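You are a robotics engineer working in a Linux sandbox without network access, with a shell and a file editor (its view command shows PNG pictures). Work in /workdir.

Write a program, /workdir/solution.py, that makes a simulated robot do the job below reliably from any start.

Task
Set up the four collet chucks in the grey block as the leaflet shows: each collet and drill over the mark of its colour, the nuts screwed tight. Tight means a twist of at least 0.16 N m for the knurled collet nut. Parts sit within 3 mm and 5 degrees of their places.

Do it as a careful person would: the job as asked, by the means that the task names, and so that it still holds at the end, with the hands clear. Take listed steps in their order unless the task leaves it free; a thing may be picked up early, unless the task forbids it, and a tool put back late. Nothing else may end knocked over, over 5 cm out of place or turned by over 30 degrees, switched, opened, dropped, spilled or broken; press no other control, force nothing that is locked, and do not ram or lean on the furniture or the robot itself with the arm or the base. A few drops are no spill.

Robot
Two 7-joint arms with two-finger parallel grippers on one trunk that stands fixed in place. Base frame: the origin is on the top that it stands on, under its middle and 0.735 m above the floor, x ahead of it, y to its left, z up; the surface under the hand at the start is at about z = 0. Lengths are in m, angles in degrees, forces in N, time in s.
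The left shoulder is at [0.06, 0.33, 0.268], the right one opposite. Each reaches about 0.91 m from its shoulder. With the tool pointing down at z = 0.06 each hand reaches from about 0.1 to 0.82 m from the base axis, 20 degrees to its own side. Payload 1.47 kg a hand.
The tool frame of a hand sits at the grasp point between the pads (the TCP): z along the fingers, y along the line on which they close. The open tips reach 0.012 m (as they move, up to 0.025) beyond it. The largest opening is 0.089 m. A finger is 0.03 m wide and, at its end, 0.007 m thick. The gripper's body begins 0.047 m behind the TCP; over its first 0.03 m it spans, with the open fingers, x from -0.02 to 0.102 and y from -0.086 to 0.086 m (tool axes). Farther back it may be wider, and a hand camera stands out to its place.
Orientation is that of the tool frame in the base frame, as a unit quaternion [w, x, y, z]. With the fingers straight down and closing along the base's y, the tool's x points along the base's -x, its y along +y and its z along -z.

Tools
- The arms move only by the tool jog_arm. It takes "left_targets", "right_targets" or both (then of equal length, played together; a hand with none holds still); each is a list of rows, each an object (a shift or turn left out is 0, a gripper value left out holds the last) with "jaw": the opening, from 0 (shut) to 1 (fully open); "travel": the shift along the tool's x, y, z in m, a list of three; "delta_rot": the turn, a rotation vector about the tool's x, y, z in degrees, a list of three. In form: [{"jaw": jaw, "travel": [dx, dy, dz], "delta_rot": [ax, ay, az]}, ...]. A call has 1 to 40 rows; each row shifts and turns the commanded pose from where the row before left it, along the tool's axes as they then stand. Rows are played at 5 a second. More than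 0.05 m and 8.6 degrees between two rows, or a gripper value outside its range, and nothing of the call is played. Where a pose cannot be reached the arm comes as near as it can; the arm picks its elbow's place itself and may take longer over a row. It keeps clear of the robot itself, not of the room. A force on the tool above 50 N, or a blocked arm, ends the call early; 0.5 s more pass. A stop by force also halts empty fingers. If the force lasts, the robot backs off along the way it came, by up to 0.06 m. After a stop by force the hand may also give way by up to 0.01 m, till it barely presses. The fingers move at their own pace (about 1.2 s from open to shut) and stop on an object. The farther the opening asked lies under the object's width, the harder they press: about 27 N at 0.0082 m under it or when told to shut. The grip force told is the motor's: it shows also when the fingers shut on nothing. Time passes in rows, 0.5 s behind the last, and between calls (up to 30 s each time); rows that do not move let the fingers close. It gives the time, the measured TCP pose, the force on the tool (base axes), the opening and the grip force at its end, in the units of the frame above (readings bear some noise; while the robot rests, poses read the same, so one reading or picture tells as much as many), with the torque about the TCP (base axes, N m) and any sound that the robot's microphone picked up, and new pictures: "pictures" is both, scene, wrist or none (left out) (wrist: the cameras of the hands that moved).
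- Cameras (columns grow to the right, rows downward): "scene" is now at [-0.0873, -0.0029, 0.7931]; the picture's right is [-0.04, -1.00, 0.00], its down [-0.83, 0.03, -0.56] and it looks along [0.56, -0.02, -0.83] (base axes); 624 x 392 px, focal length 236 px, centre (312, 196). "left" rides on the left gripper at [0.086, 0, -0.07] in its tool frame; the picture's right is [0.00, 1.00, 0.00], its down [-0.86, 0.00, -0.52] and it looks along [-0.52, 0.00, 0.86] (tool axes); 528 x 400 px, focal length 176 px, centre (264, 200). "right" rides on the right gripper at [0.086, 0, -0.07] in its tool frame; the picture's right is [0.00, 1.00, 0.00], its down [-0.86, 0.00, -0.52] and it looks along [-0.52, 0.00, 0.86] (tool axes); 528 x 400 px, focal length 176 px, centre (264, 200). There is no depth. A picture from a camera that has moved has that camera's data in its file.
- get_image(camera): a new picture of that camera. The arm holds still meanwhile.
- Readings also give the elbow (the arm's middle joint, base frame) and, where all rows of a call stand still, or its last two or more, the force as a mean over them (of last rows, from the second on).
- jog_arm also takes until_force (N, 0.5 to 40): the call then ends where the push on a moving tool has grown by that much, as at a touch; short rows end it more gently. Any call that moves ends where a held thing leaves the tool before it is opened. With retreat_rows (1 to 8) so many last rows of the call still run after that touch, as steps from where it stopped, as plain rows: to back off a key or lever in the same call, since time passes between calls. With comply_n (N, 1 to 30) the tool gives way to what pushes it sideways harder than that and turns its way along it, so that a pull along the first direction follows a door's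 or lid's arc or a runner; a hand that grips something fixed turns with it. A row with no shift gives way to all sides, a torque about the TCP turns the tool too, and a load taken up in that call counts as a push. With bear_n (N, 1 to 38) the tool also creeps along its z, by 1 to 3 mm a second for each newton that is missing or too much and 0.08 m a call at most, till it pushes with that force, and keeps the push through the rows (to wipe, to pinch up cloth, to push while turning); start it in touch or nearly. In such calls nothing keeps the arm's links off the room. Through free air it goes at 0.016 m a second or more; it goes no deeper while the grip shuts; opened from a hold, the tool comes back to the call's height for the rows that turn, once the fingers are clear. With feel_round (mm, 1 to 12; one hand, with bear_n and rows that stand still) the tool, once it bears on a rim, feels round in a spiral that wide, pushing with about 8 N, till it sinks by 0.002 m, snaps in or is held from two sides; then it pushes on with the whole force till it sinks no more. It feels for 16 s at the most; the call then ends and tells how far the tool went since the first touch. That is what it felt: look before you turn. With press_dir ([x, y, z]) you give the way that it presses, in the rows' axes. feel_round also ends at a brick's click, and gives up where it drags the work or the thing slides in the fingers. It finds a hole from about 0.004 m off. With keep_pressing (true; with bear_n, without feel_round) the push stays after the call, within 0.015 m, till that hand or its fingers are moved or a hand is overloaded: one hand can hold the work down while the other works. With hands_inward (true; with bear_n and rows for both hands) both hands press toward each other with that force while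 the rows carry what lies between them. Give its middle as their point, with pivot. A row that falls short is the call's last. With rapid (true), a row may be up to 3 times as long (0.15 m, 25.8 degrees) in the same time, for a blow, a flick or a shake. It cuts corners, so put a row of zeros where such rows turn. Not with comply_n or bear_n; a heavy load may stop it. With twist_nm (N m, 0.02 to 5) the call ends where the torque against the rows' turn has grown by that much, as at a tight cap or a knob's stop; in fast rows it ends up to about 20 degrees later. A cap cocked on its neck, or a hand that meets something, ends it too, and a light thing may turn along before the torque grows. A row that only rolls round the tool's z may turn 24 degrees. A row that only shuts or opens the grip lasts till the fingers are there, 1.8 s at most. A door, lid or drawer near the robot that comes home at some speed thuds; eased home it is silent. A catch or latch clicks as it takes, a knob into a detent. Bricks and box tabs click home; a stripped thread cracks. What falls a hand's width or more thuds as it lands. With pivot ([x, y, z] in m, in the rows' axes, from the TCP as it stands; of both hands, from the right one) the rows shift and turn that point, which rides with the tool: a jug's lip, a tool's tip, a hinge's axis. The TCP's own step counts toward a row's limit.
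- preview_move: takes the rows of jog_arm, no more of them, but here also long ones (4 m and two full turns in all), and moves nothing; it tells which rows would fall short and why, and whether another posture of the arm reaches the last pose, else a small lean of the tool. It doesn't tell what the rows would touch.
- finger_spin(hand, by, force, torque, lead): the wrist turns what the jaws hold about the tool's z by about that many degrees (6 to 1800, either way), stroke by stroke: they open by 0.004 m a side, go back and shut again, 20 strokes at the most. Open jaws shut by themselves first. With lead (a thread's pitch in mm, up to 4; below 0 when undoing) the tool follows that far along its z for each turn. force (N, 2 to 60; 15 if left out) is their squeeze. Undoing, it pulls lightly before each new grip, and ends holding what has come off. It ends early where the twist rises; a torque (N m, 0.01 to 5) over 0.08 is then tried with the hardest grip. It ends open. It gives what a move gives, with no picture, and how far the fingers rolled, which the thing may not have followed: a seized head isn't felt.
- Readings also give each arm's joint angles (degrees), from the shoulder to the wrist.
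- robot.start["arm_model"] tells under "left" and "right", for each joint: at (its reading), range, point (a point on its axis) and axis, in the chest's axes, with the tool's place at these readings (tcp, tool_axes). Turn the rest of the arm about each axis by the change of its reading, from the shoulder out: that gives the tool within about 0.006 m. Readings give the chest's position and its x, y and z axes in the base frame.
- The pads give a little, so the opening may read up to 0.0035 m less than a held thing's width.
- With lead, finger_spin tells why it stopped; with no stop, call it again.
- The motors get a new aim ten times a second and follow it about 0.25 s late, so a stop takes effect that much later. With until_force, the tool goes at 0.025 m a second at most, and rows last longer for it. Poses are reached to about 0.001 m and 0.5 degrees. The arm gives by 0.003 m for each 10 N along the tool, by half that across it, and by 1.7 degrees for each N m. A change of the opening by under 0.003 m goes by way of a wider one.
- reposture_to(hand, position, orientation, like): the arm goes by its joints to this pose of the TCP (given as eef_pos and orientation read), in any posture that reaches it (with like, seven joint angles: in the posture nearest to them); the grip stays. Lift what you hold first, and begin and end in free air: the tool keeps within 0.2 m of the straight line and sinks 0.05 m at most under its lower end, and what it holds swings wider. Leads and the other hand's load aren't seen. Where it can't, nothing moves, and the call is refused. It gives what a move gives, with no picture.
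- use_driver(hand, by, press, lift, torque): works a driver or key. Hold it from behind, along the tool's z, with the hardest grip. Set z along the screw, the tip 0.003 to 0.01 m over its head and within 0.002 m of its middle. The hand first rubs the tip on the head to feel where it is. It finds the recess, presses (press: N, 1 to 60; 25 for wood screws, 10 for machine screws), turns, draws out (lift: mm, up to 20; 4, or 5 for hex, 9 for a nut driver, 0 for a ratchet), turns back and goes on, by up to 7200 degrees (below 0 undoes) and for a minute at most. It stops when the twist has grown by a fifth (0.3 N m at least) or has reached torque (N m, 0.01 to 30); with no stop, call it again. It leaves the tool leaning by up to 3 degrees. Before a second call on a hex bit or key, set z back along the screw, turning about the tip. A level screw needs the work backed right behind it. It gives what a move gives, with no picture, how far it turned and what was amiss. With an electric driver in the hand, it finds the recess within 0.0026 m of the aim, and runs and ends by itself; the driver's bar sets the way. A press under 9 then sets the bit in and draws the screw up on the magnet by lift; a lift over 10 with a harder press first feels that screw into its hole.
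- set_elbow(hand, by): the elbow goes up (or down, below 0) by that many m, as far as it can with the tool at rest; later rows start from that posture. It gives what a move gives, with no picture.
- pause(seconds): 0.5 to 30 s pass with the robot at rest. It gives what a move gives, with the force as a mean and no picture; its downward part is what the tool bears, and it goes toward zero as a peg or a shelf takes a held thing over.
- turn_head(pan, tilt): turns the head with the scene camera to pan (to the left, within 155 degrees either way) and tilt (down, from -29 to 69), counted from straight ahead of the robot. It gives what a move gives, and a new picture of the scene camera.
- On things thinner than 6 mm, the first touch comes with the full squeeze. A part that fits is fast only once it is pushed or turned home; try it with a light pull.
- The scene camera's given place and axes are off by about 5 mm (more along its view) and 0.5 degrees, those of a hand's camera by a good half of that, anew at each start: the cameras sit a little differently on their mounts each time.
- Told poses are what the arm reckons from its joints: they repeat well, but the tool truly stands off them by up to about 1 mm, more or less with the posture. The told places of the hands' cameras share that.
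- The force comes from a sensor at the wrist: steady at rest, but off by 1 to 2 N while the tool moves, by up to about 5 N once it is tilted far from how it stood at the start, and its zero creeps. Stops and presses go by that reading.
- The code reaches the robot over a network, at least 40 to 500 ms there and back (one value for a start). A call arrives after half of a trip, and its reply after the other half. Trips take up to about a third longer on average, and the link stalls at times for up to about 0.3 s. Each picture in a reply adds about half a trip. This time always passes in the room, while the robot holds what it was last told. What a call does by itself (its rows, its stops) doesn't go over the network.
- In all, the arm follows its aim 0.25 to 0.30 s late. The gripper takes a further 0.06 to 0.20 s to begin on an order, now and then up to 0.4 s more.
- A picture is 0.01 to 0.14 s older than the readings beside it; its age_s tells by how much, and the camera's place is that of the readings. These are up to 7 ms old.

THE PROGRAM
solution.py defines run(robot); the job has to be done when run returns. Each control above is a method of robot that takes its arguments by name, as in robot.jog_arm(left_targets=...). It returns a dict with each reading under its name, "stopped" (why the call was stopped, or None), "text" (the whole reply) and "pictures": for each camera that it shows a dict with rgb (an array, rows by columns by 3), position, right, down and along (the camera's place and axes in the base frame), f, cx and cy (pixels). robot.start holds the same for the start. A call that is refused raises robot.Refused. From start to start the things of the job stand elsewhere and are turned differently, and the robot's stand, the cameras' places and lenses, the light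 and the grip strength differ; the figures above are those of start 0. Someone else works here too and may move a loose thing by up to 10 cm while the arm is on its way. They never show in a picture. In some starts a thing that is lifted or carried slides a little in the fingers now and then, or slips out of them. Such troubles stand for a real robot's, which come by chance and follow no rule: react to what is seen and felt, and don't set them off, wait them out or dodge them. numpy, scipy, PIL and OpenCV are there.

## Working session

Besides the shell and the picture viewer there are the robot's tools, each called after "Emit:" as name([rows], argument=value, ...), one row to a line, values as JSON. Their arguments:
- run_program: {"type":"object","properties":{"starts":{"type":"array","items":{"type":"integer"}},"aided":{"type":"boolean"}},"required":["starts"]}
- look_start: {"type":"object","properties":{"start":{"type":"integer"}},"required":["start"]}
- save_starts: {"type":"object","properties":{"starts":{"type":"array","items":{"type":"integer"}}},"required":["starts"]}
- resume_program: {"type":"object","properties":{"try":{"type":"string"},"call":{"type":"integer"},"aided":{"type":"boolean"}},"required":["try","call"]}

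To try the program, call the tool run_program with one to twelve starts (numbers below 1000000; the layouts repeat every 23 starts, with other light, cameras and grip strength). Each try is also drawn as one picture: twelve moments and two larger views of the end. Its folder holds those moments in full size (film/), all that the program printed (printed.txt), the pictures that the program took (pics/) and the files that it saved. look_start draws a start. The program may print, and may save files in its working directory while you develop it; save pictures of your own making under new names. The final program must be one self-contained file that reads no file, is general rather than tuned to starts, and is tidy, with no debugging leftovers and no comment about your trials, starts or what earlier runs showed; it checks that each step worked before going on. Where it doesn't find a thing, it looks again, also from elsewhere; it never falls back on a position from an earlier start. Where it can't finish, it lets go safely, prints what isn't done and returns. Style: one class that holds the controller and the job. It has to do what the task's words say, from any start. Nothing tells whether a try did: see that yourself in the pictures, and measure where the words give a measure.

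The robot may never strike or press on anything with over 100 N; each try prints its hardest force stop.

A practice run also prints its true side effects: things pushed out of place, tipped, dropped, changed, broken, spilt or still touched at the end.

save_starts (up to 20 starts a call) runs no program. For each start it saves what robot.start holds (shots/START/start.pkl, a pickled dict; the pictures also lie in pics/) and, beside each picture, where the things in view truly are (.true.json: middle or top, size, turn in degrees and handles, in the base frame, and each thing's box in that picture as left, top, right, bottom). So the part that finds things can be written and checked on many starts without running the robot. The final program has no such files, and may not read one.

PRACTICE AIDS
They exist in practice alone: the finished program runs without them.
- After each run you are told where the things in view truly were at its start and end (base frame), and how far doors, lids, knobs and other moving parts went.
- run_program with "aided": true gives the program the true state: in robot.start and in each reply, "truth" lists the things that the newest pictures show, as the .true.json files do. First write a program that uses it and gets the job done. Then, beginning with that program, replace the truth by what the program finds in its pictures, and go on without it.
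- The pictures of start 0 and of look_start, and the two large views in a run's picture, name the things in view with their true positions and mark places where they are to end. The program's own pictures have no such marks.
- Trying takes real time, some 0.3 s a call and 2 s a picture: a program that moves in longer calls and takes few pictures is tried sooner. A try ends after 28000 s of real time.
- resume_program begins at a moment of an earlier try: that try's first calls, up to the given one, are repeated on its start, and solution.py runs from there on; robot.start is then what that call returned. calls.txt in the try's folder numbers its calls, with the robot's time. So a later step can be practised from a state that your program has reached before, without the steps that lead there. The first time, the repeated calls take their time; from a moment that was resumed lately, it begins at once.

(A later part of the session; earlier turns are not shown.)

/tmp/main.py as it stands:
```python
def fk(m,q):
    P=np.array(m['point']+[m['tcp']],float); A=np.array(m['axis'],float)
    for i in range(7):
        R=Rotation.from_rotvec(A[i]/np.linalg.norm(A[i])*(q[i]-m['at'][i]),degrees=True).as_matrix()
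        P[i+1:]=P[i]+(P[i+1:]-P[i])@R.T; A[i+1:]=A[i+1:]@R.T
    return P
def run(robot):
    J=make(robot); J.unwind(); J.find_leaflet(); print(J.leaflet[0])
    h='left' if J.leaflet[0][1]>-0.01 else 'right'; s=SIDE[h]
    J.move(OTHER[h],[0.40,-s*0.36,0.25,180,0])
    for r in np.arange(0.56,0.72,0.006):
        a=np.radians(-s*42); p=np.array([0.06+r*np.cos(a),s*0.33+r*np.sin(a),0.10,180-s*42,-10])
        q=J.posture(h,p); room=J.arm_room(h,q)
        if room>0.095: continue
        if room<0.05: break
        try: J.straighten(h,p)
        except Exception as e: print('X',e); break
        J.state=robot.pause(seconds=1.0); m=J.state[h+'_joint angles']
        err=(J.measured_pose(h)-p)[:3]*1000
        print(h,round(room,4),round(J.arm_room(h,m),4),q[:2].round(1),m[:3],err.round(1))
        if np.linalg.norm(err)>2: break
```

```bash
cd /workdir && cat src/30_find.py
```

```text
    # ------------------------------------------------------------------ the other things

    def find_leaflet(self):
        """Finds the leaflet's stand in the scene picture, by the leaflet's white top edge and the rim of the base plate."""
        picture = self.robot.get_image(camera="scene")["pictures"]["scene"]
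        shades = np.log(cv2.GaussianBlur(np.asarray(picture["rgb"], np.float32), (0, 0), 0.6) + 10)
        axes = np.array([picture["right"], picture["down"], picture["along"]]).T
        tops = np.stack(np.meshgrid(np.arange(0.04, 0.26, 0.003), np.arange(-0.15, 0.15, 0.004), LEAFLET_TOP), -1).reshape(-1, 1, 3)

        def steps(yaw, points, across):
            sides = []
            for side in (points, points + across):
                local = (tops + side @ about("z", yaw).T - picture["position"]) @ axes
                pixels = [picture["cx"], picture["cy"]] + picture["f"] * local[..., :2] / local[..., 2:]
                sides.append(cv2.remap(shades, np.float32(pixels), None, cv2.INTER_LINEAR))
            return sides[0] - sides[1]

        def score(yaw):
            edge = np.outer(np.linspace(-0.95, 0.95, 20), [0, LEAFLET_HALF_WIDTH, 0])
            flank = np.linspace([0.01 - LEAFLET_HEEL, 0, 0], [0.07, 0, 0], 8) + [0, LEAFLET_HALF_WIDTH - 0.005, -LEAFLET_TOP]
            rims = [steps(yaw, flank * [1, side, 1], [0, 0.01 * side, 0]) for side in (-1, 1)]
            rims.append(steps(yaw, edge[::2] - [LEAFLET_HEEL - 0.006, 0, LEAFLET_TOP], [-0.012, 0, 0]))
            return (np.clip(steps(yaw, edge, [-0.008, 0, 0]).min(axis=2), -0.03, 0.25).sum(axis=1)
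                    + np.minimum(np.linalg.norm(np.hstack(rims), axis=2), 0.25).sum(axis=1))

        yaw = max(np.arange(-20, 20, 0.8), key=lambda yaw: score(yaw).max())
        self.note("leaflet", score(yaw).max())
        if score(yaw).max() > 6:
            self.leaflet = tops[score(yaw).argmax(), 0], about("z", yaw)

    def unexplained(self, view, with_block=True):
        """Which pixels show neither the gripper nor the block (or only its marks), the leaflet or a known part."""
        solids = [part["foot"] + corners @ part["axes"].T for part in self.parts for _, _, corners in shape_of(part)]
        origin, axes, _ = self.block_model(np.zeros(3))
        eye, looks = self.camera(view)
        body = np.array(list(itertools.product((-1, 1), (-1, 1), (0, 1)))) * [*BLOCK_HALF, RAIL_TOP]
        flank = (body[4:] if eye[0] > origin[0] else body[:4]) * [1, 1, 0.8]
        solids += [origin + corners @ axes.T for corners in ([body] if with_block else [flank, *(mark[2] for mark in self.marks())])]
        if self.leaflet is not None:
            face = [(t * LEAFLET_DEPTH, side * LEAFLET_HALF_WIDTH, -t * LEAFLET_TOP) for t in (0, 0.97) for side in (-1, 1)]
            solids.append(self.leaflet[0] + np.array(face) @ self.leaflet[1].T)
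        known = np.zeros(view["free"].shape, np.uint8)
        for corners in solids:
            if len(corners) <= 8:
                corners = np.concatenate([np.linspace(a, b, 20) for a, b in itertools.combinations(corners, 2)])
            corners = corners[(corners - eye) @ looks[:, 2] > 0.02]
            if len(corners):
                self.fill(known, self.project(view, corners))
        return view["free"] * (1 - cv2.dilate(known, np.ones((3, 3), np.uint8)))

    def plan_grid(self, cell):
        return np.arange(0.14, 0.72, cell), self.block[1] + np.arange(-WORK_HALF_WIDTH - 0.03, WORK_HALF_WIDTH + 0.03, cell)

    def showing_shade(self, view, name):
        """How surely each pixel shows a marking colour, bright steel or dark steel, rather than the table, a shadow or wood."""
        if name not in ("bright", "dark"):
            return self.painted(view, name.split()[-1])
        grey, grid = view["rgb"].max(axis=2), self.plan_grid(0.01)
        table = self.plan_view(view, grey, *grid, 0.0)[self.plan_view(view, self.unexplained(view), *grid, 0.0) > 0.99]
        level = np.median(table) if table.size else np.median(grey)
        shade = 0.62 - grey / level if name == "dark" else grey / (cv2.medianBlur(np.uint8(grey / 2), 41) * 2.0 + 1) - 1.1
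        return np.clip(shade / 0.17, 0, 1) * np.clip((0.3 - np.ptp(view["rgb"], axis=2) / level) / 0.12, 0, 1)

    def nearness(self, view, x, y):
        """How well a view shows a place on the table: near 1 from straight above, less from afar and aslant."""
        eye = self.camera(view)[0]
        return (0.27 ** 2 * eye[2]) ** 2 / ((x - eye[0]) ** 2 + (y - eye[1]) ** 2 + eye[2] ** 2) ** 3

    def showing(self, views, point):
        """The three views that show a point best."""
        rated = [(self.nearness(view, *point[:2]) * self.sample(view["free"], self.project(view, point[None]))[0], view)
                 for view in views]
        return [view for rating, view in sorted(rated, key=lambda pair: -pair[0])[:3] if rating > 0.08]

    def blobs(self, views, name, levels, radius, most):
        """The places, each on one of the levels, at which the views agree on an unexplained blob of a colour."""
        cell = 0.0015
        xs, ys = self.plan_grid(cell)
        images = [self.showing_shade(view, name) for view in views]
        sigma, responses = 0.6 * radius / cell, []
        for z in levels:
            weights = [self.plan_view(view, self.unexplained(view, z < RAIL_TOP + 0.002), xs, ys, z)
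                       * self.nearness(view, xs[:, None], ys) for view in views]
            total = sum(weight * self.plan_view(view, image, xs, ys, z) for weight, view, image in zip(weights, views, images))
            plan = (total / (sum(weights) + 0.1)).astype(np.float32)
            responses.append(cv2.GaussianBlur(plan, (0, 0), sigma) - cv2.GaussianBlur(plan, (0, 0), 2.2 * sigma))
        response, level = np.max(responses, axis=0), np.argmax(responses, axis=0)
        peaks = np.argwhere((response == ndimage.maximum_filter(response, 29)) & (response > 0.03))
        peaks = sorted(peaks, key=lambda peak: -response[tuple(peak)])[:most]
        self.note("blobs", name, [round(float(response[i, j]), 2) for i, j in peaks])
        return [np.array([xs[i], ys[j], levels[level[i, j]]]) for i, j in peaks]

    def slopes(self, view, name):
        """How steeply a channel falls at each pixel, along the columns and the rows."""
        if ("slopes", name) not in view:
            smooth = cv2.GaussianBlur(self.channel(view, name), (0, 0), 0.8)
            view["slopes", name] = -np.dstack(np.gradient(smooth)[::-1]) * view["free"][..., None]
        return view["slopes", name]

    def likeness(self, views, part, shifts, ends_only=False):
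        """A quick measure of how well a part's outline lies on edges, for each of the shifts."""
        scores = []
        for view in views:
            at, normals, channels = self.outline(view, shape_of(part), part["foot"], part["axes"])
            pixels = self.project(view, part["foot"] + at @ part["axes"].T + shifts[:, None]).astype(np.float32)
            counted = np.abs(normals[:, 1]) >= 0.5 * ends_only
            for name in set(channels[counted]):
                chosen = counted & (channels == name)
                slope = cv2.remap(self.slopes(view, "dark" if name == "any" else name), pixels[:, chosen], None, cv2.INTER_LINEAR)
                fall = (slope * normals[chosen]).sum(axis=2)
                scores.append(np.tanh(np.abs(fall) / 5) / (1 + ends_only) if name == "any" else np.tanh(fall / 5))
        return np.concatenate(scores, axis=1).mean(axis=1)

    def likeliest(self, views, guesses, shifts):
        """The guesses, each shifted to where it matches the views best; the best come first."""
        scores = [self.likeness(views, guess, shifts) for guess in guesses]
        return sorted((dict(guess, foot=guess["foot"] + shifts[score.argmax()], likeness=score.max())
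                       for guess, score in zip(guesses, scores)), key=lambda guess: -guess["likeness"])

    @staticmethod
    def level_shifts(spread):
        line = np.arange(-spread, spread + 0.0001, 0.0015)
        return np.array(list(itertools.product(line, line, [0.0])))

    def shank_first(self, views, drill):
        """A fallen drill with its foot at the smoother end, since its outline is much the same both ways round."""
        def roughness(sense):
            points = eye_catcher(drill) + np.outer(sense * np.linspace(0.011, 0.037, 20), drill["axes"][:, 2])
            steps = [np.diff(self.sample(self.channel(view, "dark"), self.project(view, points))[self.in_sight(view, points, [drill])])
                     for view in views]
            return np.median(np.abs(np.concatenate([*steps, [2.0]])))

        half_turn = drill["axes"] @ about("x", 180) @ drill["axes"].T
        return turned(drill, half_turn, eye_catcher(drill)) if roughness(-1) > roughness(1) else drill

    def refine(self, views, part, aside=0.01, up=None, lean=None):
        """A resting part fitted to the views, with the share and number of its outline's points that were found."""
        def model(values):
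            moved = turned(part, cv2.Rodrigues(np.radians(values[3:6]))[0], eye_catcher(part))
            return moved["foot"] + values[:3], moved["axes"] @ about("z", values[6]), None

        if part["kind"] == "drill" and not on_end(part):
            part = self.shank_first(views, part)
        firm = on_end(part) and not lean
        up, lean = up or (0.0002 if firm else 0.001), lean or (0.1 if firm else 1)
        slack = [aside, aside, up, lean, lean, 0.01 if firm else 20, 10 if part["kind"] == "chuck" else 0.01]
        values, share, count = self.fit(views, shape_of(part), model, slack, (3, 2), spare=[part])
        foot, axes, _ = model(values)
        part = dict(part, foot=foot, axes=axes, share=share, count=count / len(views))
        return dict(part, paint=max(self.paint_on(view, part) for view in views))

    def paint_on(self, view, part):
        """How much of a part's coloured piece shows its colour."""
        if not part["colour"]:
            return 1.0
        inside = np.zeros(view["free"].shape, np.uint8)
        at, _, _ = self.outline(view, shape_of(part)[:1], part["foot"], part["axes"])
        cv2.fillPoly(inside, [self.project(view, part["foot"] + at @ part["axes"].T).round().astype(np.int32)], 1)
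        return (self.painted(view, part["colour"]) * inside).sum() / max(inside.sum(), 1)

    @staticmethod
    def convincing(part):
        """Whether a fit shows a part; a collet on its head hides its colour and has to fit all the better."""
        coloured = part["paint"] > 0.04 or (tilt_of(part) > 170 and part["share"] > 0.5)
        return coloured and part["share"] > 0.44 and part["count"] > (12 if part["colour"] else 25)

    def plausible(self, views, part):
        """Whether a fallen part would lie outside the table and the known things, and is not just a mark on a rail."""
        middle, radius = eye_catcher(part)[None], shape_of(part)[0][1][:, 1].max()
        return (self.clearance(middle) > 0.4 * radius - 0.004 and corners_of(part)[:, 2].min() > -0.005
                and any(self.sample(self.unexplained(view, False), self.project(view, middle))[0] > 0.5 for view in views))

    @staticmethod
    def attitudes(kind, colour, centre, tilts):
        """Parts with their eye-catcher at a point, at the tilts and turned every way."""
        middle, parts = eye_height(kind, colour), []
        for tilt in tilts:
            headings = range(0, 360, 5 if kind == "drill" else 12) if tilt % 180 else range(0, 180, 15 if kind == "chuck" else 180)
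            for axes in (about("z", heading) @ about("x", tilt) for heading in headings):
                parts.append(new_part(kind, colour, centre - middle * axes[:, 2], axes))
        return parts

    def match_resting(self, views, kind, colour, centre, tilt, height):
        """The parts that explain a blob best, if they rest in a given way."""
        level = height + eye_height(kind, colour) * np.cos(np.radians(tilt))
        if abs(level - centre[2]) > 0.035:
            return []
        centre = self.on_level(views[0], self.project(views[0], centre), level)
        guesses = self.likeliest(views, self.attitudes(kind, colour, centre, [tilt]), self.level_shifts(0.0045 if colour else 0.015))
        return [self.refine(views, guess) for guess in guesses[:2]]

    def match_propped(self, views, kind, colour, centre):
        """The parts that explain a blob best, at any height and tilt."""
        guesses = self.attitudes(kind, colour, centre, range(0, 181, 18))
        guesses = self.likeliest(views[:1], guesses, self.level_shifts(0.0045 if colour else 0.015))[:12]
        depths = np.outer(np.linspace(-1, 1, 15), unit(centre - self.camera(views[0])[0]))
        for step in (12, 8, 6, 4, 2):
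            shifts = (0.002 * step * depths[:, None] + self.level_shifts(0.0015)).reshape(-1, 3)
            turns = [np.eye(3)] + [about(axis, sense * step * (3 if axis == "z" else 1)) for axis in "xyz" for sense in (-1, 1)]
            families = [[turned(guess, guess["axes"] @ turn @ guess["axes"].T, eye_catcher(guess)) for turn in turns] for guess in guesses]
            guesses = [self.likeliest(views, family, shifts)[0] for family in families]
            guesses = sorted(guesses, key=lambda guess: -guess["likeness"])[:max(2, step // 2)]
        return [self.refine(views, guess, up=0.01, lean=10) for guess in guesses]

    def spot(self, views, kind, colour, wanted, fallen):
        """Searches the views for standing or for fallen parts that are not known yet; the surest come first."""
        name, profile, _ = pieces(kind, colour)[0]
        rests, radius, found = RESTS[kind][1:] if fallen else RESTS[kind][:1], profile[:, 1].max(), []
        levels = FALLEN_LEVELS if fallen else [rests[0][1] + eye_height(kind, colour)]
        centres = self.blobs(views, name, levels, max(radius, 0.004), wanted + 3)
        if fallen and kind == "collet":
            centres += [foot - eye_height(kind, colour) * UP for foot in self.blobs(views, "bright", [rests[-1][1]], 0.0095, 3)]
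        for centre in centres:
            seeing = self.showing(views, centre)
            if len(seeing) > 1:
                matches = [part for rest in rests for part in self.match_resting(seeing, kind, colour, centre, *rest)]
                if fallen:
                    matches += [dict(part, share=part["share"] - 0.06) for part in self.match_propped(seeing, kind, colour, centre)]
                found += [part for part in matches if not fallen or self.plausible(seeing, part)]
        self.note("spot", kind, colour, sorted([(round(float(p["share"]), 2), round(p["count"])) for p in found])[::-1][:6])
        parts = []
        for part in sorted(filter(self.convincing, found), key=lambda part: -part["share"]):
            if all(np.linalg.norm(eye_catcher(part) - eye_catcher(other)) > 0.03 for other in parts):
                parts.append(part)
        return parts[:wanted]

    def locate(self, views, part, shifts, **slack):
        """The part as the views show it, where it is expected or off by one of the shifts, or None."""
        fits = [self.refine(views, guess, **slack) for guess in (part, *self.likeliest(views, [part], shifts))]
        self.note("locate", part, fits)
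        return max(filter(self.convincing, fits), key=lambda fit: fit["share"], default=None)

    def sight(self, views, part):
        """Measures a resting part anew; returns whether it still is about where it was."""
        found = self.locate(views, part, self.level_shifts(0.0075))
        part.update(found or {})
        return bool(found)

    def shifted_hold(self, hand, slide, tilt, sway=0.0, spin=0.0, ahead=0.0, aside=0.0):
        """The held part, had it slid along its axis, tilted between the fingers, swayed toward one of them or spun."""
        part, tool = self.carried(hand), self.measured(hand)[1]
        pivot = along_part(part, (self.measured_pose(hand)[:3] - part["foot"]) @ part["axes"][:, 2] + 0.01)
        part = turned(part, cv2.Rodrigues(tool @ np.radians([sway, tilt, 0]))[0], pivot)
        return dict(part, foot=along_part(part, slide) + tool @ [ahead, aside, 0], axes=part["axes"] @ about("z", spin))

    def match_hold(self, hand, view, slides, tilts, sways):
        """The change in the hold that explains a view best, and the share of the part's outline that it explains."""
        def model(values):
            shifted = self.shifted_hold(hand, *(start + values))
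            return shifted["foot"], shifted["axes"], None

        part, rated = self.held[hand], []
        for tilt, sway in itertools.product(tilts, sways):
            guess = self.shifted_hold(hand, 0, tilt, sway)
            scores = self.likeness([view], guess, np.outer(slides, guess["axes"][:, 2]), ends_only=len(sways) == 1)
            scores -= 0.1 * np.tanh(abs(tilt) / 8) + 0.1 * np.tanh(np.abs(slides) / 0.01)
            rated.append((scores.max(), slides[scores.argmax()], tilt, sway, 0, 0, 0))
        start = np.array(max(rated)[1:])
        play = 0.0002 * abs(start[1]) + 1e-6
        slack = [0.001 + play, 0.5 if part["kind"] == "drill" else 4, 0.1 * len(sways), 3 if part["kind"] == "chuck" else 0.01,
                 play, 0.0003]
        values, share, _ = self.fit([view], shape_of(part), model, slack, (5, 3, 3, 2, 2) if play > 0.002 else (3, 2, 2), spare=[part])
        return start + values, share

    def sight_held(self, hand, view):
        """Measures how a held part has moved between the fingers; returns whether it has tilted much."""
        if not self.still_holds(hand):
            raise Trouble("it slipped out of the fingers")
        part = self.held[hand]
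        change, share = self.match_hold(hand, view, np.arange(-0.02, 0.0101, 0.0005), range(-24, 25), [0])
        if share < 0.66:
            sways = range(-21, 22, 3) if part["kind"] == "drill" else (-1, 0, 1)
            wider = self.match_hold(hand, view, np.arange(-0.055, 0.0101, 0.001), range(-60, 61, 3), sways)
            self.note("wider", wider[0] * [1000, 1, 1, 1, 1000, 1000], wider[1])
            if wider[1] > max(share + 0.12, 0.55):
                change, share = wider
        slide, tilt, sway, spin, ahead, _ = change * (share > 0.44)
        self.note("held", part["kind"], slide * 1000, tilt, spin, share)
        slipped = abs(slide) > 0.0015 or abs(tilt) > 2
        part.update(self.shifted_hold(hand, slide * slipped, tilt * slipped, 0, spin, ahead * slipped))
        self.take_hold(hand, part)
        if max(abs(tilt), abs(sway)) > 5:
            part["stood at"] = None
        if abs(sway) > 5:
            raise Trouble("it hangs askew from the fingertips")
        return abs(tilt) > 5

    def in_seat(self, view, part, colour, height):
        """Looks for a part on the station of a colour, about at a height; returns it as it sits there, or None."""
        guess = dict(part, foot=np.array([*self.station_in(view, colour), height]), axes=about("z", self.block[2] + 90))
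        return self.locate([view], guess, np.outer(np.arange(-0.004, 0.03, 0.001), UP), aside=0.0002, up=0.005)

    def missing(self):
        """How many parts of each kind and colour are unaccounted for."""
        counts = {("chuck", None): 4, ("nut", None): 4, **{pair: 1 for pair in itertools.product(("collet", "drill"), COLOURS)}}
        for part in self.parts:
            counts[part["kind"], part["colour"]] -= 1
        return {pair: count for pair, count in counts.items() if count > 0}

    def forget(self, part):
        self.parts = [other for other in self.parts if other["identity"] is not part["identity"]]
        self.last_seen = part["foot"][:2]

    def take_stock(self, views, fallen):
        """Checks the loose parts against the views and searches these for the missing ones, also for fallen ones if asked."""
        for part in list(self.parts):
            seeing = self.showing(views, eye_catcher(part))
            if not part["station"] and len(seeing) > 1 and self.nearness(seeing[0], *part["foot"][:2]) > 0.4:
                if not self.sight(seeing, part):
                    self.forget(part)
        for (kind, colour), count in self.missing().items():
            found = self.spot(views, kind, colour, count, fallen=False)
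            self.parts += found
            if found and kind in HOLDER_MARGIN:
                self.set_holder(kind)
        for (kind, colour), count in self.missing().items() if fallen else ():
            self.parts += self.spot(views, kind, colour, count, fallen)

    def set_holder(self, kind):
        """Takes the holder of the chucks or the drills to be the box round those that stand in it."""
        feet = [part["foot"][:2] for part in self.parts if part["kind"] == kind and upright(part) and not part["station"]]
        centre, size, yaw = cv2.minAreaRect(np.float32(feet) * 1000)
        half = np.array(size) / 2000 + HOLDER_MARGIN[kind]
        self.fixtures[kind, len(self.fixtures)] = (np.array(centre) / 1000, yaw, half, 0, HOLDER_TOP)

    def look_down(self, x, y):
        """A view from over a place on the table as a list, which is empty if no hand can get there."""
        hand = "left" if y > self.block[1] else "right"
        poses = [[x, y, z, 180, lean] for lean in (0, -15) for z in (0.17, 0.21)]
        pose = self.best_pose(hand, poses, FULL_GAP, enough=0.03, least=0.025)
        if pose is None:
            return []
        self.use(hand)
        self.travel(hand, pose, gap=FULL_GAP)
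        return [self.look(hand)]

    def survey(self, hand):
        """Views of the table on a hand's side of the block."""
        offsets = [0.02, 0.14, 0.26, 0.37] if hand == "left" else [-0.10, -0.22, -0.33]
        places = [(0.51, offset) for offset in offsets] + [(0.38, offset) for offset in offsets[:0:-1]]
        return [view for x, offset in places for view in self.look_down(x, self.block[1] + offset)]

    def search(self, kind, colour):
        """Looks for a part from more and more places, beginning where something was last seen."""
        places = [(x, self.block[1] + offset) for x in (0.35, 0.46, 0.57) for offset in np.arange(-0.34, 0.40, 0.103)]
        places.sort(key=lambda place: np.hypot(*(np.subtract(place, self.last_seen))))
        views = []
        for first in range(0, len(places), 4):
            if first == 4:
                self.park_both()
                self.find_leaflet()
            for x, y in sorted(places[first:first + 4], key=lambda place: place[1]):
                views += self.look_down(x, y)
            self.take_stock(views, fallen=True)
            if not {(kind, None), (kind, colour)} & set(self.missing()):
                break
        if not self.loose(kind, colour):
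            self.attempts[kind, colour] += 5
            raise Trouble("it was not found")
```

```bash
cd /workdir && sed -n 1,240p src/40_job.py
```

```text
    # ------------------------------------------------------------------ taking a part

    def loose(self, kind, colour):
        return [part for part in self.parts if part["kind"] == kind and part["colour"] in (None, colour) and not part["station"]]

    def placed(self, kind, colour):
        return next((part for part in self.parts if part["kind"] == kind and part["station"] == colour), None)

    def may_work_at(self, hand, pose):
        """Whether fingertips and wrist keep away from the other, parked hand and from the ends of the table."""
        tip, wrist = SIDE[hand] * (pose[1] - self.block[1] - np.array([0, HAND_LENGTH]) * tool_axes(*pose[3:])[1, 2])
        return min(tip, wrist) > -0.18 and max(tip, wrist - 0.04) < WORK_HALF_WIDTH + 0.04 * SIDE[hand]

    def strain(self, hand, pose):
        """Grows as the upper arm comes down, and steeply as it nears the leaflet."""
        joints = self.posture(hand, np.asarray(pose, float))
        return 4 * max(0.0, joints[1] - 28) + 8000 * max(0.0, 0.022 - self.arm_room(hand, joints))

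    def awkwardness(self, hand, pose, yaw=180.0):
        return abs(pose[3] - yaw) + self.strain(hand, pose)

    def handiest(self, places, lean):
        """Both hands, first the one that reaches some places with less strain."""
        return sorted(SIDE, key=lambda hand: max(self.strain(hand, [x, y, 0.06, 180, lean]) - SIDE[hand] * y for x, y in places))

    def grasp_at(self, hand, part, height, yaw, lean):
        """The pose with the pads over a part's axis, as far as what the part rests on allows."""
        tip, easy = along_part(part, height), self.easy_yaw(hand, part["foot"])
        if not upright(part):
            axis, along = part["axes"][:, 2], tool_axes(yaw, lean)[:, 2]
            tip += max(0.0, 0.008 - HALF_PAD * abs(along @ axis)) * unit(along - (along @ axis) * axis)
            floor = max(corners_of(part)[:, 2].min(), 0.0) + (-0.001 if part["kind"] == "drill" else 0.0015)
            tip[2] = max(tip[2], floor + HALF_PAD * abs(np.sin(np.radians(lean))))
        return np.array([*tip, easy + wrapped(yaw - easy), lean])

    def standing_grasps(self, hand, part):
        """The ways to take a standing part, best first."""
        kind = part["kind"]
        turn = wrapped(self.block[2] + 90 - heading_of(part["axes"][:, 0]), 180) if kind == "chuck" else 0.0

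        def hidden(pose):
            eye = pose[:3] + tool_axes(*pose[3:]) @ (CAMERA - TIP)
            return self.clearance(np.linspace(eye_catcher(part), eye, 40)[7:], [part]) < 0.005

        poses = [self.grasp_at(hand, part, GRIP_HEIGHT[kind], yaw, lean) for yaw in range(0, 360, 10) for lean in LEANS[kind]]
        return sorted(poses, key=lambda pose: (hidden(pose), self.awkwardness(hand, pose, 180 - 10 * SIDE[hand] - turn / 2) - 4 * pose[4]))

    def fallen_grasps(self, hand, part, detour_count):
        """The ways to take a fallen part that need a given number of detours, best first."""
        kind, axis, poses = part["kind"], part["axes"][:, 2], []
        yaws = range(0, 360, 15) if on_end(part) else [heading_of(axis), heading_of(-axis)]
        for yaw, lean in itertools.product(yaws, range(-39, MOST_LEAN, 3)):
            slant = slant_of(axis @ tool_axes(yaw, lean))
            if max(detours(kind, slant + error) for error in (-2, 2)) == detour_count:
                poses += [self.grasp_at(hand, part, height, yaw, lean) for height in grip_heights(kind, slant)]
        return sorted(poses, key=lambda pose: abs(pose[4]) + 0.1 * abs(pose[3] - 180) + self.strain(hand, pose))

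    def choose_grasp(self, hand, part, detour_counts=(0, 1, 2), without=None, **room):
        """The most direct grasp that has not failed and that there is room for, also if another part were gone."""
        for count in [0] if upright(part) else detour_counts:
            poses = self.standing_grasps(hand, part) if upright(part) else self.fallen_grasps(hand, part, count)
            poses = [pose for pose in poses if self.may_work_at(hand, pose)
                     and all(np.abs(wrapped(pose[3:] - failed[3:], 180)).max() > 24 for failed in part["failed grasps"])]
            pose = self.best_pose(hand, poses, OPENING[part["kind"]], spare=[part, without], **room)
            if pose is not None:
                return pose
        return None

    def choose_hand(self, part, colour, without=None):
        """The hand that can best take a part to the station of a colour, or None."""
        hands = self.handiest([part["foot"][:2], self.station(colour)], LEANS[part["kind"]][0])
        return next((hand for count, hand in itertools.product(range(1 if upright(part) else 3), hands)
                     if self.choose_grasp(hand, part, [count], without) is not None), None)

    def come_round(self, hand, part):
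        """Brings the open fingers round a part, following it if it has been moved a little."""
        for _ in range(4):
            pose = self.choose_grasp(hand, part)
            if pose is None:
                raise Trouble("there is no room to take it")
            hover = corners_of(part)[:, 2].max() + 0.018 + HALF_PAD * abs(np.sin(np.radians(pose[4])))
            self.travel(hand, at_height(pose, hover), gap=OPENING[part["kind"]])
            for lowered in (False, True):
                before = dict(part)
                if not self.sight([self.look(hand)], part):
                    self.forget(part)
                    raise Trouble("it is no longer where it was seen")
                turn = 0.0 if on_end(part) else wrapped(heading_of(part["axes"][:, 2]) - heading_of(before["axes"][:, 2]))
                shift = (part["foot"] + about("z", turn) @ (pose[:3] - before["foot"]) - pose[:3])[:2]
                if np.linalg.norm(shift) > 0.004 or abs(turn) > 10:
                    break
                pose = pose + [*shift, 0, turn, 0]
                if np.linalg.norm(shift) > 0.0004 or abs(turn) > 1:
                    self.move(hand, at_height(pose, self.pose[hand][2]))
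                if lowered:
                    return
                if self.lower(hand, pose[2], 4, step=0.005) > pose[2] + 0.0035:
                    part["failed grasps"].append(pose)
                    break
            self.move(hand, at_height(self.pose[hand], hover), step=0.015)
        raise Trouble("the fingers did not get round it")

    def pick(self, hand, part):
        self.use(hand)
        self.come_round(hand, part)
        by_shank = part["kind"] == "chuck" and (self.pose[hand][:3] - eye_catcher(part)) @ part["axes"][:, 2] < 0
        if abs(self.set_gap(hand, 0) - (SHANK_WIDTH if by_shank else width_of(part))) > 0.0035:
            self.set_gap(hand, OPENING[part["kind"]])
            self.forget(part)
            raise Trouble("the fingers did not close on it")
        part["stood at"] = self.pose[hand] if upright(part) else None
        self.take_hold(hand, part)
        self.move(hand, raised(self.pose[hand], 0.04), step=0.012)
        if part["kind"] == "chuck" and not upright(part):
            # A chuck is heavy enough to droop between the fingers.
            lifted = raised(self.pose[hand], 0.05)
            self.move(hand, lifted, np.append(lifted[:4], min(lifted[4], 0)), step=0.012)
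            self.sight_held(hand, self.look(hand))

    def take_hold(self, hand, part):
        """Notes how a part sits between the fingers, which bring its axis into their middle plane."""
        tip, tool = self.measured_pose(hand)[:3], self.measured(hand)[1]
        axes = tool.T @ part["axes"]
        squared = cv2.Rodrigues(np.cross(axes[:, 2], unit(axes[:, 2] * [1, 0, 1])))[0]
        part["grip"] = new_part(part["kind"], part["colour"], tool.T @ (part["foot"] - tip) * [1, 0, 1], squared @ axes)
        self.held[hand] = part

    def carried(self, hand, pose=None):
        """A copy of the held part, where it is with the hand as it stands or in a pose."""
        part, pose = self.held[hand], pose if pose is None else np.asarray(pose, float)
        tip, tool = (self.measured_pose(hand)[:3], self.measured(hand)[1]) if pose is None else (pose[:3], tool_axes(*pose[3:]))
        return dict(part, foot=tip + tool @ part["grip"]["foot"], axes=tool @ part["grip"]["axes"])

    def slant(self, hand):
        return slant_of(self.held[hand]["grip"]["axes"][:, 2])

    def still_holds(self, hand):
        return self.gap(hand) > 0.4 * width_of(self.held[hand])

    def let_go(self, hand):
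        """Opens the fingers and lifts them off the part, which is returned as it was left."""
        part = self.held[hand]
        part.update(self.carried(hand))
        self.set_gap(hand, OPENING[part["kind"]])
        self.held[hand] = None
        self.move(hand, raised(self.pose[hand], 0.03), step=0.015)
        return part

    def put_down(self, hand, pose):
        self.travel(hand, raised(pose, 0.04))
        self.lower(hand, min(pose[2] - 0.006, 0.015), 4)
        self.last_seen = self.let_go(hand)["foot"][:2]

    def open_space(self, part, shift=0.0):
        """How far a part, if shifted, is from other things; near the table's far edge there is counted to be none."""
        corners = corners_of(part) + shift
        return self.clearance(corners, [part]) if corners[:, 0].max() < self.block[0] + WORK_DEPTH else -1.0

    def free_spot(self, hand):
        """The pose that puts the held part on the table where it can be taken better than it is held now."""
        kind = self.held[hand]["kind"]
        spots = [self.block[:2] + [x, SIDE[hand] * y] for x in np.arange(-0.04, 0.17, 0.025) for y in np.arange(-0.09, 0.38, 0.03)]
        spots.sort(key=lambda spot: np.hypot(*(spot - self.pose[hand][:2])))
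        for lean, margin in itertools.product(resting_leans(kind, self.slant(hand))[:1], (0.04, 0.02, 0.01)):
            height = -corners_of(self.carried(hand, [0, 0, 0, 0, lean]))[:, 2].min()
            for spot, turn in itertools.product(spots, (0, -80, 80)):
                pose = np.array([*spot, height, self.easy_yaw(hand, spot) + turn, lean])
                part = self.carried(hand, pose)
                if (self.open_space(part) > margin and self.may_work_at(hand, pose)
                        and self.best_pose(hand, [pose], OPENING[kind], least=0.008) is not None):
                    grasp = self.choose_grasp(hand, part, [int(tilt_of(part) > 170)], enough=margin / 2, least=margin / 2)
                    if grasp is not None and self.strain(hand, grasp) < 2 / margin:
                        return pose
        raise Trouble("there is no free spot to put it on")

    def drag(self, part):
        """Rolls or slides a hemmed-in part toward the open, with shut fingertips resting on it; returns whether it could."""
        crest, top, points = eye_catcher(part)[:2], prisms_of(part)[0][-1], self.hand_points(0)
        ways = [about("z", heading)[:, 0] for heading in range(0, 360, 15)]
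        rated = [([self.open_space(part, far * way) for far in (0, 0.008, 0.016)], way) for way in ways]
        for rooms, way in sorted(rated, key=lambda pair: -pair[0][-1]):
            if min(rooms) < rooms[0] - 0.002:
                continue
            for ahead, hand, turn in itertools.product((-0.01, 0, 0.01), self.handiest([crest], 0), (0, 180)):
                easy = self.easy_yaw(hand, crest)
                start, end = (np.array([*(crest + far * way[:2]), top, easy + wrapped(heading_of(way) + turn - easy), 0])
                              for far in (ahead, 0.028 - ahead))
                if all(self.may_work_at(hand, pose) and self.reaches(hand, pose) and self.room(pose, points, [part]) > 0.001
                       for pose in (start, end)):
                    self.use(hand)
                    self.travel(hand, raised(start, 0.02), gap=0.001)
                    self.lower(hand, top - 0.004, 2, step=0.0015)
                    self.move(hand, at_height(end, self.pose[hand][2]), step=0.003, until_force=12)
                    self.move(hand, raised(self.pose[hand], 0.04), step=0.012)
                    self.forget(part)
                    return True
        return False

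    # ------------------------------------------------------------------ setting a part in

    def holding(self, hand, foot, yaw):
        """The pose that holds the part upright with its foot at a point."""
        lean = self.slant(hand)
        return np.array([*(foot - self.carried(hand, [0, 0, 0, yaw, lean])["foot"]), yaw, lean])

    def flats_along_rails(self, hand, yaw):
        """The nearest yaw at which the held chuck's flats lie along the rails."""
        chuck = self.carried(hand, self.holding(hand, np.zeros(3), yaw))
        return yaw + wrapped(self.block[2] + 90 - heading_of(chuck["axes"][:, 0]), 180)

    def seating_yaw(self, hand, colour):
        kind = self.held[hand]["kind"]
        yaws = [self.flats_along_rails(hand, yaw) for yaw in (90, 270)] if kind == "chuck" else range(90, 271, 10)
        poses = [self.holding(hand, [*self.station(colour), SEAT[kind]], yaw) for yaw in yaws]
        pose = self.best_pose(hand, sorted(poses, key=lambda pose: self.awkwardness(hand, pose)), OPENING[kind], enough=0.004)
        if pose is None:
            raise Trouble("there is no room to set it in")
        return pose[3]

    def insert(self, hand, colour):
        """Lowers the held part into its seat, feeling round for it if need be; returns whether it was felt to bottom."""
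        kind = self.held[hand]["kind"]
        entry = {"chuck": RAIL_TOP, "nut": SEAT["drill"] + DRILL_LENGTH[colour]}.get(kind, RIM[kind])
        for _ in range(3):
            yaw = self.seating_yaw(hand, colour)
            self.travel(hand, self.holding(hand, [*self.station(colour), entry + 0.018], yaw))
            view = self.look(hand)
            if not self.sight_held(hand, view):
                break
        place, above = self.station_in(view, colour), entry + 0.006
        offsets, turns, offset, turn = list(PECKS), [2.5, -2.5, 5, -5, 8, -8], np.zeros(2), 0.0
        while offsets and turns:
            aim = place + about("z", yaw)[:2, :2] @ offset
            yaw = self.flats_along_rails(hand, yaw) if kind == "chuck" else yaw
            over = self.holding(hand, [*aim, above], yaw + turn)
            if over[2] > self.pose[hand][2]:
                self.move(hand, at_height(self.pose[hand], over[2]), step=0.006)
            self.move(hand, at_height(over, self.pose[hand][2]), step=0.004, turn=2)
            self.lower(hand, over[2] - above + SEAT[kind] - 0.004, PUSH[kind])
```

```bash
cd /workdir && sed -n 241,460p src/40_job.py; cat dev/wrap.py dev/main.py dev/m_drop.py
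```

```text
            if not self.still_holds(hand):
                raise Trouble("it slipped out of the fingers")
            if self.carried(hand)["foot"][2] > DEEP[kind]:
                self.sight_held(hand, self.look(hand))
            height = self.carried(hand)["foot"][2]
            self.note("lowered", kind, colour, offset * 1000, turn, height * 1000, self.force(hand))
            if height < DEEP[kind]:
                return abs(height - SEAT[kind]) < 0.0015
            if kind == "chuck" and height < 0.016:
                turn, above = turns.pop(0), 0.016
            else:
                offset, above = offsets.pop(0), max(height, RIM[kind]) + 0.004
        raise Trouble("it did not go into its seat")

    def check_seat(self, hand, part, colour):
        """Looks whether a part that was let go has sunk into its seat."""
        self.forget(part)
        seat = SEAT[part["kind"]]
        found = self.in_seat(self.look(hand), part, colour, seat)
        for yaw in (180, 180 - 50 * SIDE[hand]):
            if not found:
                self.travel(hand, [*self.station(colour) + [0.02, 0], 0.2, yaw, 0], gap=FULL_GAP)
                found = self.in_seat(self.look(hand), part, colour, seat)
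        if found:
            part.update(found)
            self.parts.append(part)
        if not found or found["foot"][2] > seat + 0.0028:
            raise Trouble("it does not sit in its seat")

    def set_in(self, hand, colour):
        """Sets the held part in, and makes sure by feel or by sight that it sits in its seat."""
        try:
            bottomed = self.insert(hand, colour)
        except Trouble:
            if self.still_holds(hand) or np.hypot(*(self.pose[hand][:2] - self.station(colour))) > 0.02:
                raise
            bottomed = False
        part = self.let_go(hand)
        if not bottomed or part["stood at"] is None:
            self.check_seat(hand, part, colour)
        part.update(station=colour, foot=np.array([*self.station(colour), SEAT[part["kind"]]]), axes=about("z", self.block[2] + 90))

    def bring(self, kind, colour):
        """Takes a part to the station of a colour or, if that takes several steps, does the next of them."""
        def can_wait(part):
            return upright(part) and all(np.hypot(*(part["foot"][:2] - self.station(mark))) > 0.04 for mark in COLOURS)

        parts = sorted(self.loose(kind, colour), key=lambda part: (can_wait(part), -part["foot"][1]))
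        for part in parts:
            hand = self.choose_hand(part, colour)
            if hand:
                self.pick(hand, part)
                if part["stood at"] is None and detours(kind, self.slant(hand)):
                    return self.put_down(hand, self.free_spot(hand))
                return self.set_in(hand, colour)
        for part, other in itertools.product(parts, self.parts):
            if other["kind"] in ("collet", "nut") and not other["station"] and 0 < np.linalg.norm(other["foot"] - part["foot"]) < 0.13:
                hand = self.choose_hand(part, colour, without=other) and self.choose_hand(other, colour)
                if hand:
                    self.pick(hand, other)
                    return self.put_down(hand, self.free_spot(hand))
        self.last_seen = parts[0]["foot"][:2]
        parts[0]["failed grasps"].clear()
        if upright(parts[0]) or not self.drag(parts[0]):
            self.attempts[kind, colour] += 3
            raise Trouble("there is no room to take it")

    def set_all(self, kind):
        """One step of the leaflet: a part of a kind goes to each station that is ready for it."""
        below = KINDS[:KINDS.index(kind)]
        while True:
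            colours = [colour for colour in self.order if all(self.placed(other, colour) for other in below)
                       and not self.placed(kind, colour) and self.attempts[kind, colour] < 12]
            if not colours:
                return
            colours.sort(key=lambda colour: self.station(colour)[1] * (1 if kind in ("collet", "drill") else -1))
            colour = min(colours, key=lambda colour: self.attempts[kind, colour] // 4)
            self.attempts[kind, colour] += 1
            try:
                if self.attempts[kind, colour] > 1 or not self.loose(kind, colour):
                    self.search(kind, colour)
                self.bring(kind, colour)
            except (Trouble, self.robot.Refused) as trouble:
                print("The %s for the %s mark: %s" % (kind, colour, trouble))
                self.recover()

    def recover(self):
        """After a mishap, leaves both hands empty and above everything."""
        for hand in SIDE:
            try:
                if self.held[hand] and self.still_holds(hand):
                    pose = self.held[hand]["stood at"]
                    self.put_down(hand, self.free_spot(hand) if pose is None else pose)
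            except (Trouble, self.robot.Refused) as trouble:
                print("The %s could not be put back: %s" % (self.held[hand]["kind"], trouble))
                self.lower(hand, 0.02, 4)
            if self.held[hand]:
                self.forget(self.carried(hand))
                self.held[hand] = None
            if self.state[hand + "_finger_force"] > 3:
                self.set_gap(hand, self.gap(hand) + 0.012)
            if self.pose[hand][2] < 0.19:
                self.move(hand, at_height(self.pose[hand], 0.2), step=0.02)

    # ------------------------------------------------------------------ screwing

    def twist(self, hand, centre):
        """The torque on the hand about the vertical through a place."""
        lever = self.measured(hand)[0] - [*centre, 0.0]
        return self.state[hand + "_ft_torque"][2] + np.cross(lever, self.force(hand))[2]

    def stroke(self, hand, pose_at, first, last, pace):
        """Turns the nut between the open fingers by one stroke; returns how far it went and the twist that it took."""
        centre = pose_at(first)[:2]
        self.move(hand, pose_at(first))
        idle = self.twist(hand, centre)
        if abs(self.set_gap(hand, 0) - NUT_WIDTH) > 0.0035:
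            raise Trouble("the fingers did not close on it")
        while self.pose[hand][3] > last + 0.5 and self.twist(hand, centre) - idle < TIGHT_TWIST:
            if self.twist(hand, centre) - idle < 0.1 and self.pose[hand][3] > last + 4:
                self.move(hand, pose_at(last), turn=pace, twist_nm=0.18)
                if self.twist(hand, centre) - idle >= 0.1 or self.pose[hand][3] < last + 0.5:
                    continue
            self.move(hand, pose_at(max(last, self.pose[hand][3] - 4)))
        loaded = self.twist(hand, centre)
        self.note("stroke", first - self.pose[hand][3], loaded - idle, self.force(hand))
        self.set_gap(hand, SCREWING_GAP)
        return first - self.pose[hand][3], loaded - self.twist(hand, centre)

    def tighten(self, colour):
        """Screws a nut down. The drill is too long to go inside the hand, so the hand leans and swings round it."""
        nut = self.placed("nut", colour)
        hand = self.handiest([nut["foot"][:2]], SCREWING_LEAN)[0]
        points, own = self.hand_points(SCREWING_GAP), [self.placed(kind, colour) for kind in ("chuck", "collet", "nut")]

        def pose_at(yaw):
            return np.array([*nut["foot"][:2], SCREWING_HEIGHT, yaw, SCREWING_LEAN])

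        def end_of_swing(sense):
            for yaw in middle + sense * np.arange(1, 71):
                pose = pose_at(yaw)
                if not self.reaches(hand, pose) or self.strain(hand, pose) > most or self.room(pose, points, own) < 0.004:
                    break
            return yaw - sense

        middle = 180 + self.block[2]
        most = self.strain(hand, pose_at(middle)) + 60
        first, last = end_of_swing(1), end_of_swing(-1)
        self.note("swing", colour, hand, first, last, most)
        if first - last < 12:
            raise Trouble("there is no room to turn it")
        self.use(hand)
        self.travel(hand, pose_at(middle), gap=SCREWING_GAP)
        total, hard_strokes = 0.0, 0
        while hard_strokes < 2 and total < 1600:
            turn, twist = self.stroke(hand, pose_at, first, last, 8 if total + first - last < THREAD_TURN else 4)
            total += max(turn, 10)
            hard_strokes = hard_strokes + 1 if twist > ENOUGH_TWIST else 0
        self.move(hand, pose_at(middle))
        self.move(hand, raised(pose_at(middle), 0.045), step=0.015)
        found = self.in_seat(self.look(hand), nut, colour, TIGHT_SEAT)
        self.note("screwed", colour, total, twist)
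        if hard_strokes < 2:
            raise Trouble("it did not come tight")
        if total < 0.8 * THREAD_TURN and not (found and found["foot"][2] < TIGHT_SEAT + 0.002):
            raise Trouble("it jammed before it was down")
        self.tight.add(colour)

    def tighten_all(self):
        for colour in sorted(self.order, key=lambda colour: self.station(colour)[1]) * 2:
            if self.placed("nut", colour) and colour not in self.tight:
                try:
                    self.tighten(colour)
                except (Trouble, self.robot.Refused) as trouble:
                    print("The nut at the %s mark: %s" % (colour, trouble))
                    self.recover()

    # ------------------------------------------------------------------ the job

    def get_bearings(self):
        self.unwind()
        self.find_leaflet()
        self.find_block()
        views = []
        for hand in SIDE:
            self.use(hand)
            self.calibrate(hand)
            views += self.survey(hand)
        self.take_stock(views, fallen=False)

    def report(self):
        undone = ["the %s at the %s mark is not set" % pair for pair in itertools.product(KINDS, COLOURS) if not self.placed(*pair)]
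        undone += ["the nut at the %s mark is not tight" % colour for colour in COLOURS if colour not in self.tight]
        print("Not done: " + "; ".join(undone) + "." if undone else "All four chucks are set up and their nuts are tight.")

    def run(self):
        try:
            self.get_bearings()
            for _ in range(2):
                self.attempts.clear()
                for kind in KINDS:
                    self.set_all(kind)
            self.tighten_all()
            self.park_both()
        except (Trouble, self.robot.Refused) as trouble:
            print("Stopped: %s" % trouble)
        self.report()


import pickle, traceback, time
CN={'six':'red','eight':'yellow','ten':'green','twelve':'blue'}
def fmt(x): return np.round(x,2).tolist() if isinstance(x,(np.ndarray,float,np.floating)) else x
class Spy:
    def __init__(s,robot): s.r=robot; s.start=robot.start; s.Refused=robot.Refused; s.n=0; s.job=None; s.truth=robot.start.get('truth',[])
    def __getattr__(s,name):
        def call(**k):
            s.n+=1; r=getattr(s.r,name)(**k)
            if r.get('truth') and name=='get_image': s.truth=r['truth']
            if name!='get_image':
                for l in r['text'].split('\n'):
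                    if l and not l.startswith(('left_','right_','chest','head','time_s','left joints allow','right joints allow','stops so','hardest')) and 'as was asked' not in l and 'amount asked' not in l: s.job.note('   >',name,l[:160])
                for h in SIDE:
                    if s.job and s.job.arm_room(h,r[h+'_joint angles'])<0.008: s.job.note('   NEAR LEAFLET',h,s.job.arm_room(h,r[h+'_joint angles'])*1000)
                if r['right_elbow'][1]<-0.42: s.job.note('   ELBOW',r['right_elbow'],r['right_joint angles'])
            return r
        return call
class Dev(ChuckSetter):
    count=0
    def note(self,*a):
        if a[0]=='blobs' and not a[2]: return
        if a[0]=='locate':
            f=max(a[2],key=lambda f:(self.convincing(f),f['share'])); a=(traceback.extract_stack(limit=3)[0].name,f['kind'],f['colour'],((f['foot']-a[1]['foot'])*1000).round(1),f['share'],f['count'],f['paint'],*self.err(f))
        print('%4d %6.1f'%(self.robot.n,self.state['time_s']),*map(fmt,a),file=open('log.txt','a'))
    def err(self,p):
        L={'chuck':.086,'collet':.035,'nut':.023}.get(p['kind']) or DRILL_LENGTH[p['colour']]; c=along_part(p,L/2)
        T=[t for t in self.robot.truth if t['name'].split()[-1]==p['kind'] and CN.get(t['name'].split()[0])==p['colour']]
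        if not T: return ()
        t=min(T,key=lambda t:np.linalg.norm(t['centre']-c)); return 'err',((c-t['centre'])*1000).round(1),'tilt',t['tilt'],'yaw',t['yaw']
    def look(self,hand):
        r=self.robot.get_image(camera=hand); self.count+=1
        st=traceback.extract_stack(limit=2)[0].name
        pickle.dump(dict(hand=hand,tag=st,call=self.robot.n,pic=dict(r['pictures'][hand]),truth=r.get('truth',[]),state={k:v for k,v in self.state.items() if k not in('pictures','truth','text')},mount=self.mount[hand],block=self.block,self=self.snap()),open('v%03d.pkl'%self.count,'wb'))
        return self.view_of(hand,r['pictures'][hand])
    def snap(self): return {k:v for k,v in self.__dict__.items() if k not in('robot','state')}
    def mark(self,name):
        self.note('==',name,'v%03d'%self.count); pickle.dump(self.snap(),open('s%04d.pkl'%self.robot.n,'wb'))
    def take_stock(self,views,fallen):
        t=time.process_time(); super().take_stock(views,fallen); self.note('stock',time.process_time()-t,self.missing(),[(p['kind'],p['colour'],(p['foot']*1000).round().tolist(),p['axes'][:,2].round(2).tolist()) for p in self.parts if not upright(p) or (p['foot'][2]>0.01 and not p['station'])])
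    def bring(self,kind,colour):
        self.mark('bring %s %s'%(kind,colour)); super().bring(kind,colour)
    def pick(self,hand,part):
        super().pick(hand,part); self.note('picked',part['kind'],hand,(raised(self.pose[hand],-.04)*[1000,1000,1000,1,1]).round(),'slant',self.slant(hand),self.gap(hand)*1000,self.state[hand+'_joint angles'])
    def put_down(self,hand,pose):
        self.note('put down',(pose*[1000,1000,1000,1,1]).round()); super().put_down(hand,pose)
    def tighten(self,colour):
        self.mark('tighten '+colour); super().tighten(colour); self.note('true',*self.err(dict(self.placed('nut',colour),foot=self.placed('nut',colour)['foot']*[1,1,0]+[0,0,TIGHT_SEAT])))
    def recover(self):
        self.note('TROUBLE',traceback.format_exc().strip().split('\n')[-1][:150],[f.name for f in traceback.extract_tb(__import__('sys').exc_info()[2])]); super().recover(); self.mark('recovered')
def make(robot,cls=None):
    spy=Spy(robot); job=(cls or Dev)(spy); spy.job=job; return job
def _drag(self,part):
    r=ChuckSetter.drag(self,part); self.note('dragged',r,part['kind'],(eye_catcher(part)*1000).round(),[(self.pose[h]*[1000,1000,1000,1,1]).round().tolist() for h in SIDE]); return r
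Dev.drag=_drag
def run(robot):
    make(robot).run()
import io,contextlib
class Drop(Dev):
    fuse=None
    def pick(self,hand,part):
        if not hasattr(self,'rng'): self.rng=np.random.default_rng(SEED+int(abs(sum(self.robot.start['left_joint angles'])*100+self.robot.start['pictures']['left']['f']*1000))); self.done=set()
        self.fuse=None
        if upright(part) and part['kind']==self.task[0] and self.task not in self.done:
            self.done.add(self.task)
            if self.rng.random()<CHANCE[part['kind']] and sum(self.missing().values())+sum(not upright(p) for p in self.parts)<2: self.fuse=int(self.rng.integers(5,20))
        super().pick(hand,part)
    def bring(self,kind,colour):
        self.task=(kind,colour); super().bring(kind,colour)
    def jog(self,hand,rows,**o):
        if self.fuse and self.held[hand] and not o and 'travel' in rows[0]:
            if self.fuse<=len(rows):
                k=self.fuse; self.fuse=None; p=self.held[hand]
                rows=[dict(r) for r in rows[:k+1]]; rows[max(k-2,0)]['jaw']=(width_of(p)+0.003)/FULL_GAP
                super().jog(hand,rows); self.set_gap(hand,0)
                self.robot.pause(seconds=1.5); self.robot.get_image(camera='scene')
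                T=[t for t in self.robot.truth if t['name'].split()[-1]==p['kind'] and CN.get(t['name'].split()[0])==p['colour']]
                self.note('DROP',p['kind'],p['colour'],self.measured_pose(hand)[:3]*1000,[(t['centre'],t['tilt']) for t in T if p['colour'] or t['tilt']>3])
                return 'stopped: the held thing left the tool; the commanded pose is now the measured one'
            self.fuse-=len(rows)
        return super().jog(hand,rows,**o)
    def tighten_all(self): pass
def run(robot):
    j=make(robot,Drop)
    with contextlib.redirect_stdout(io.StringIO()) as o: j.run()
    print([l for l in o.getvalue().split('\n') if l.startswith('Stopped')],[(k,c) for k in KINDS for c in COLOURS if not j.placed(k,c)])
SEED=1; CHANCE=dict(chuck=.4,collet=.5,drill=.5,nut=1)
```

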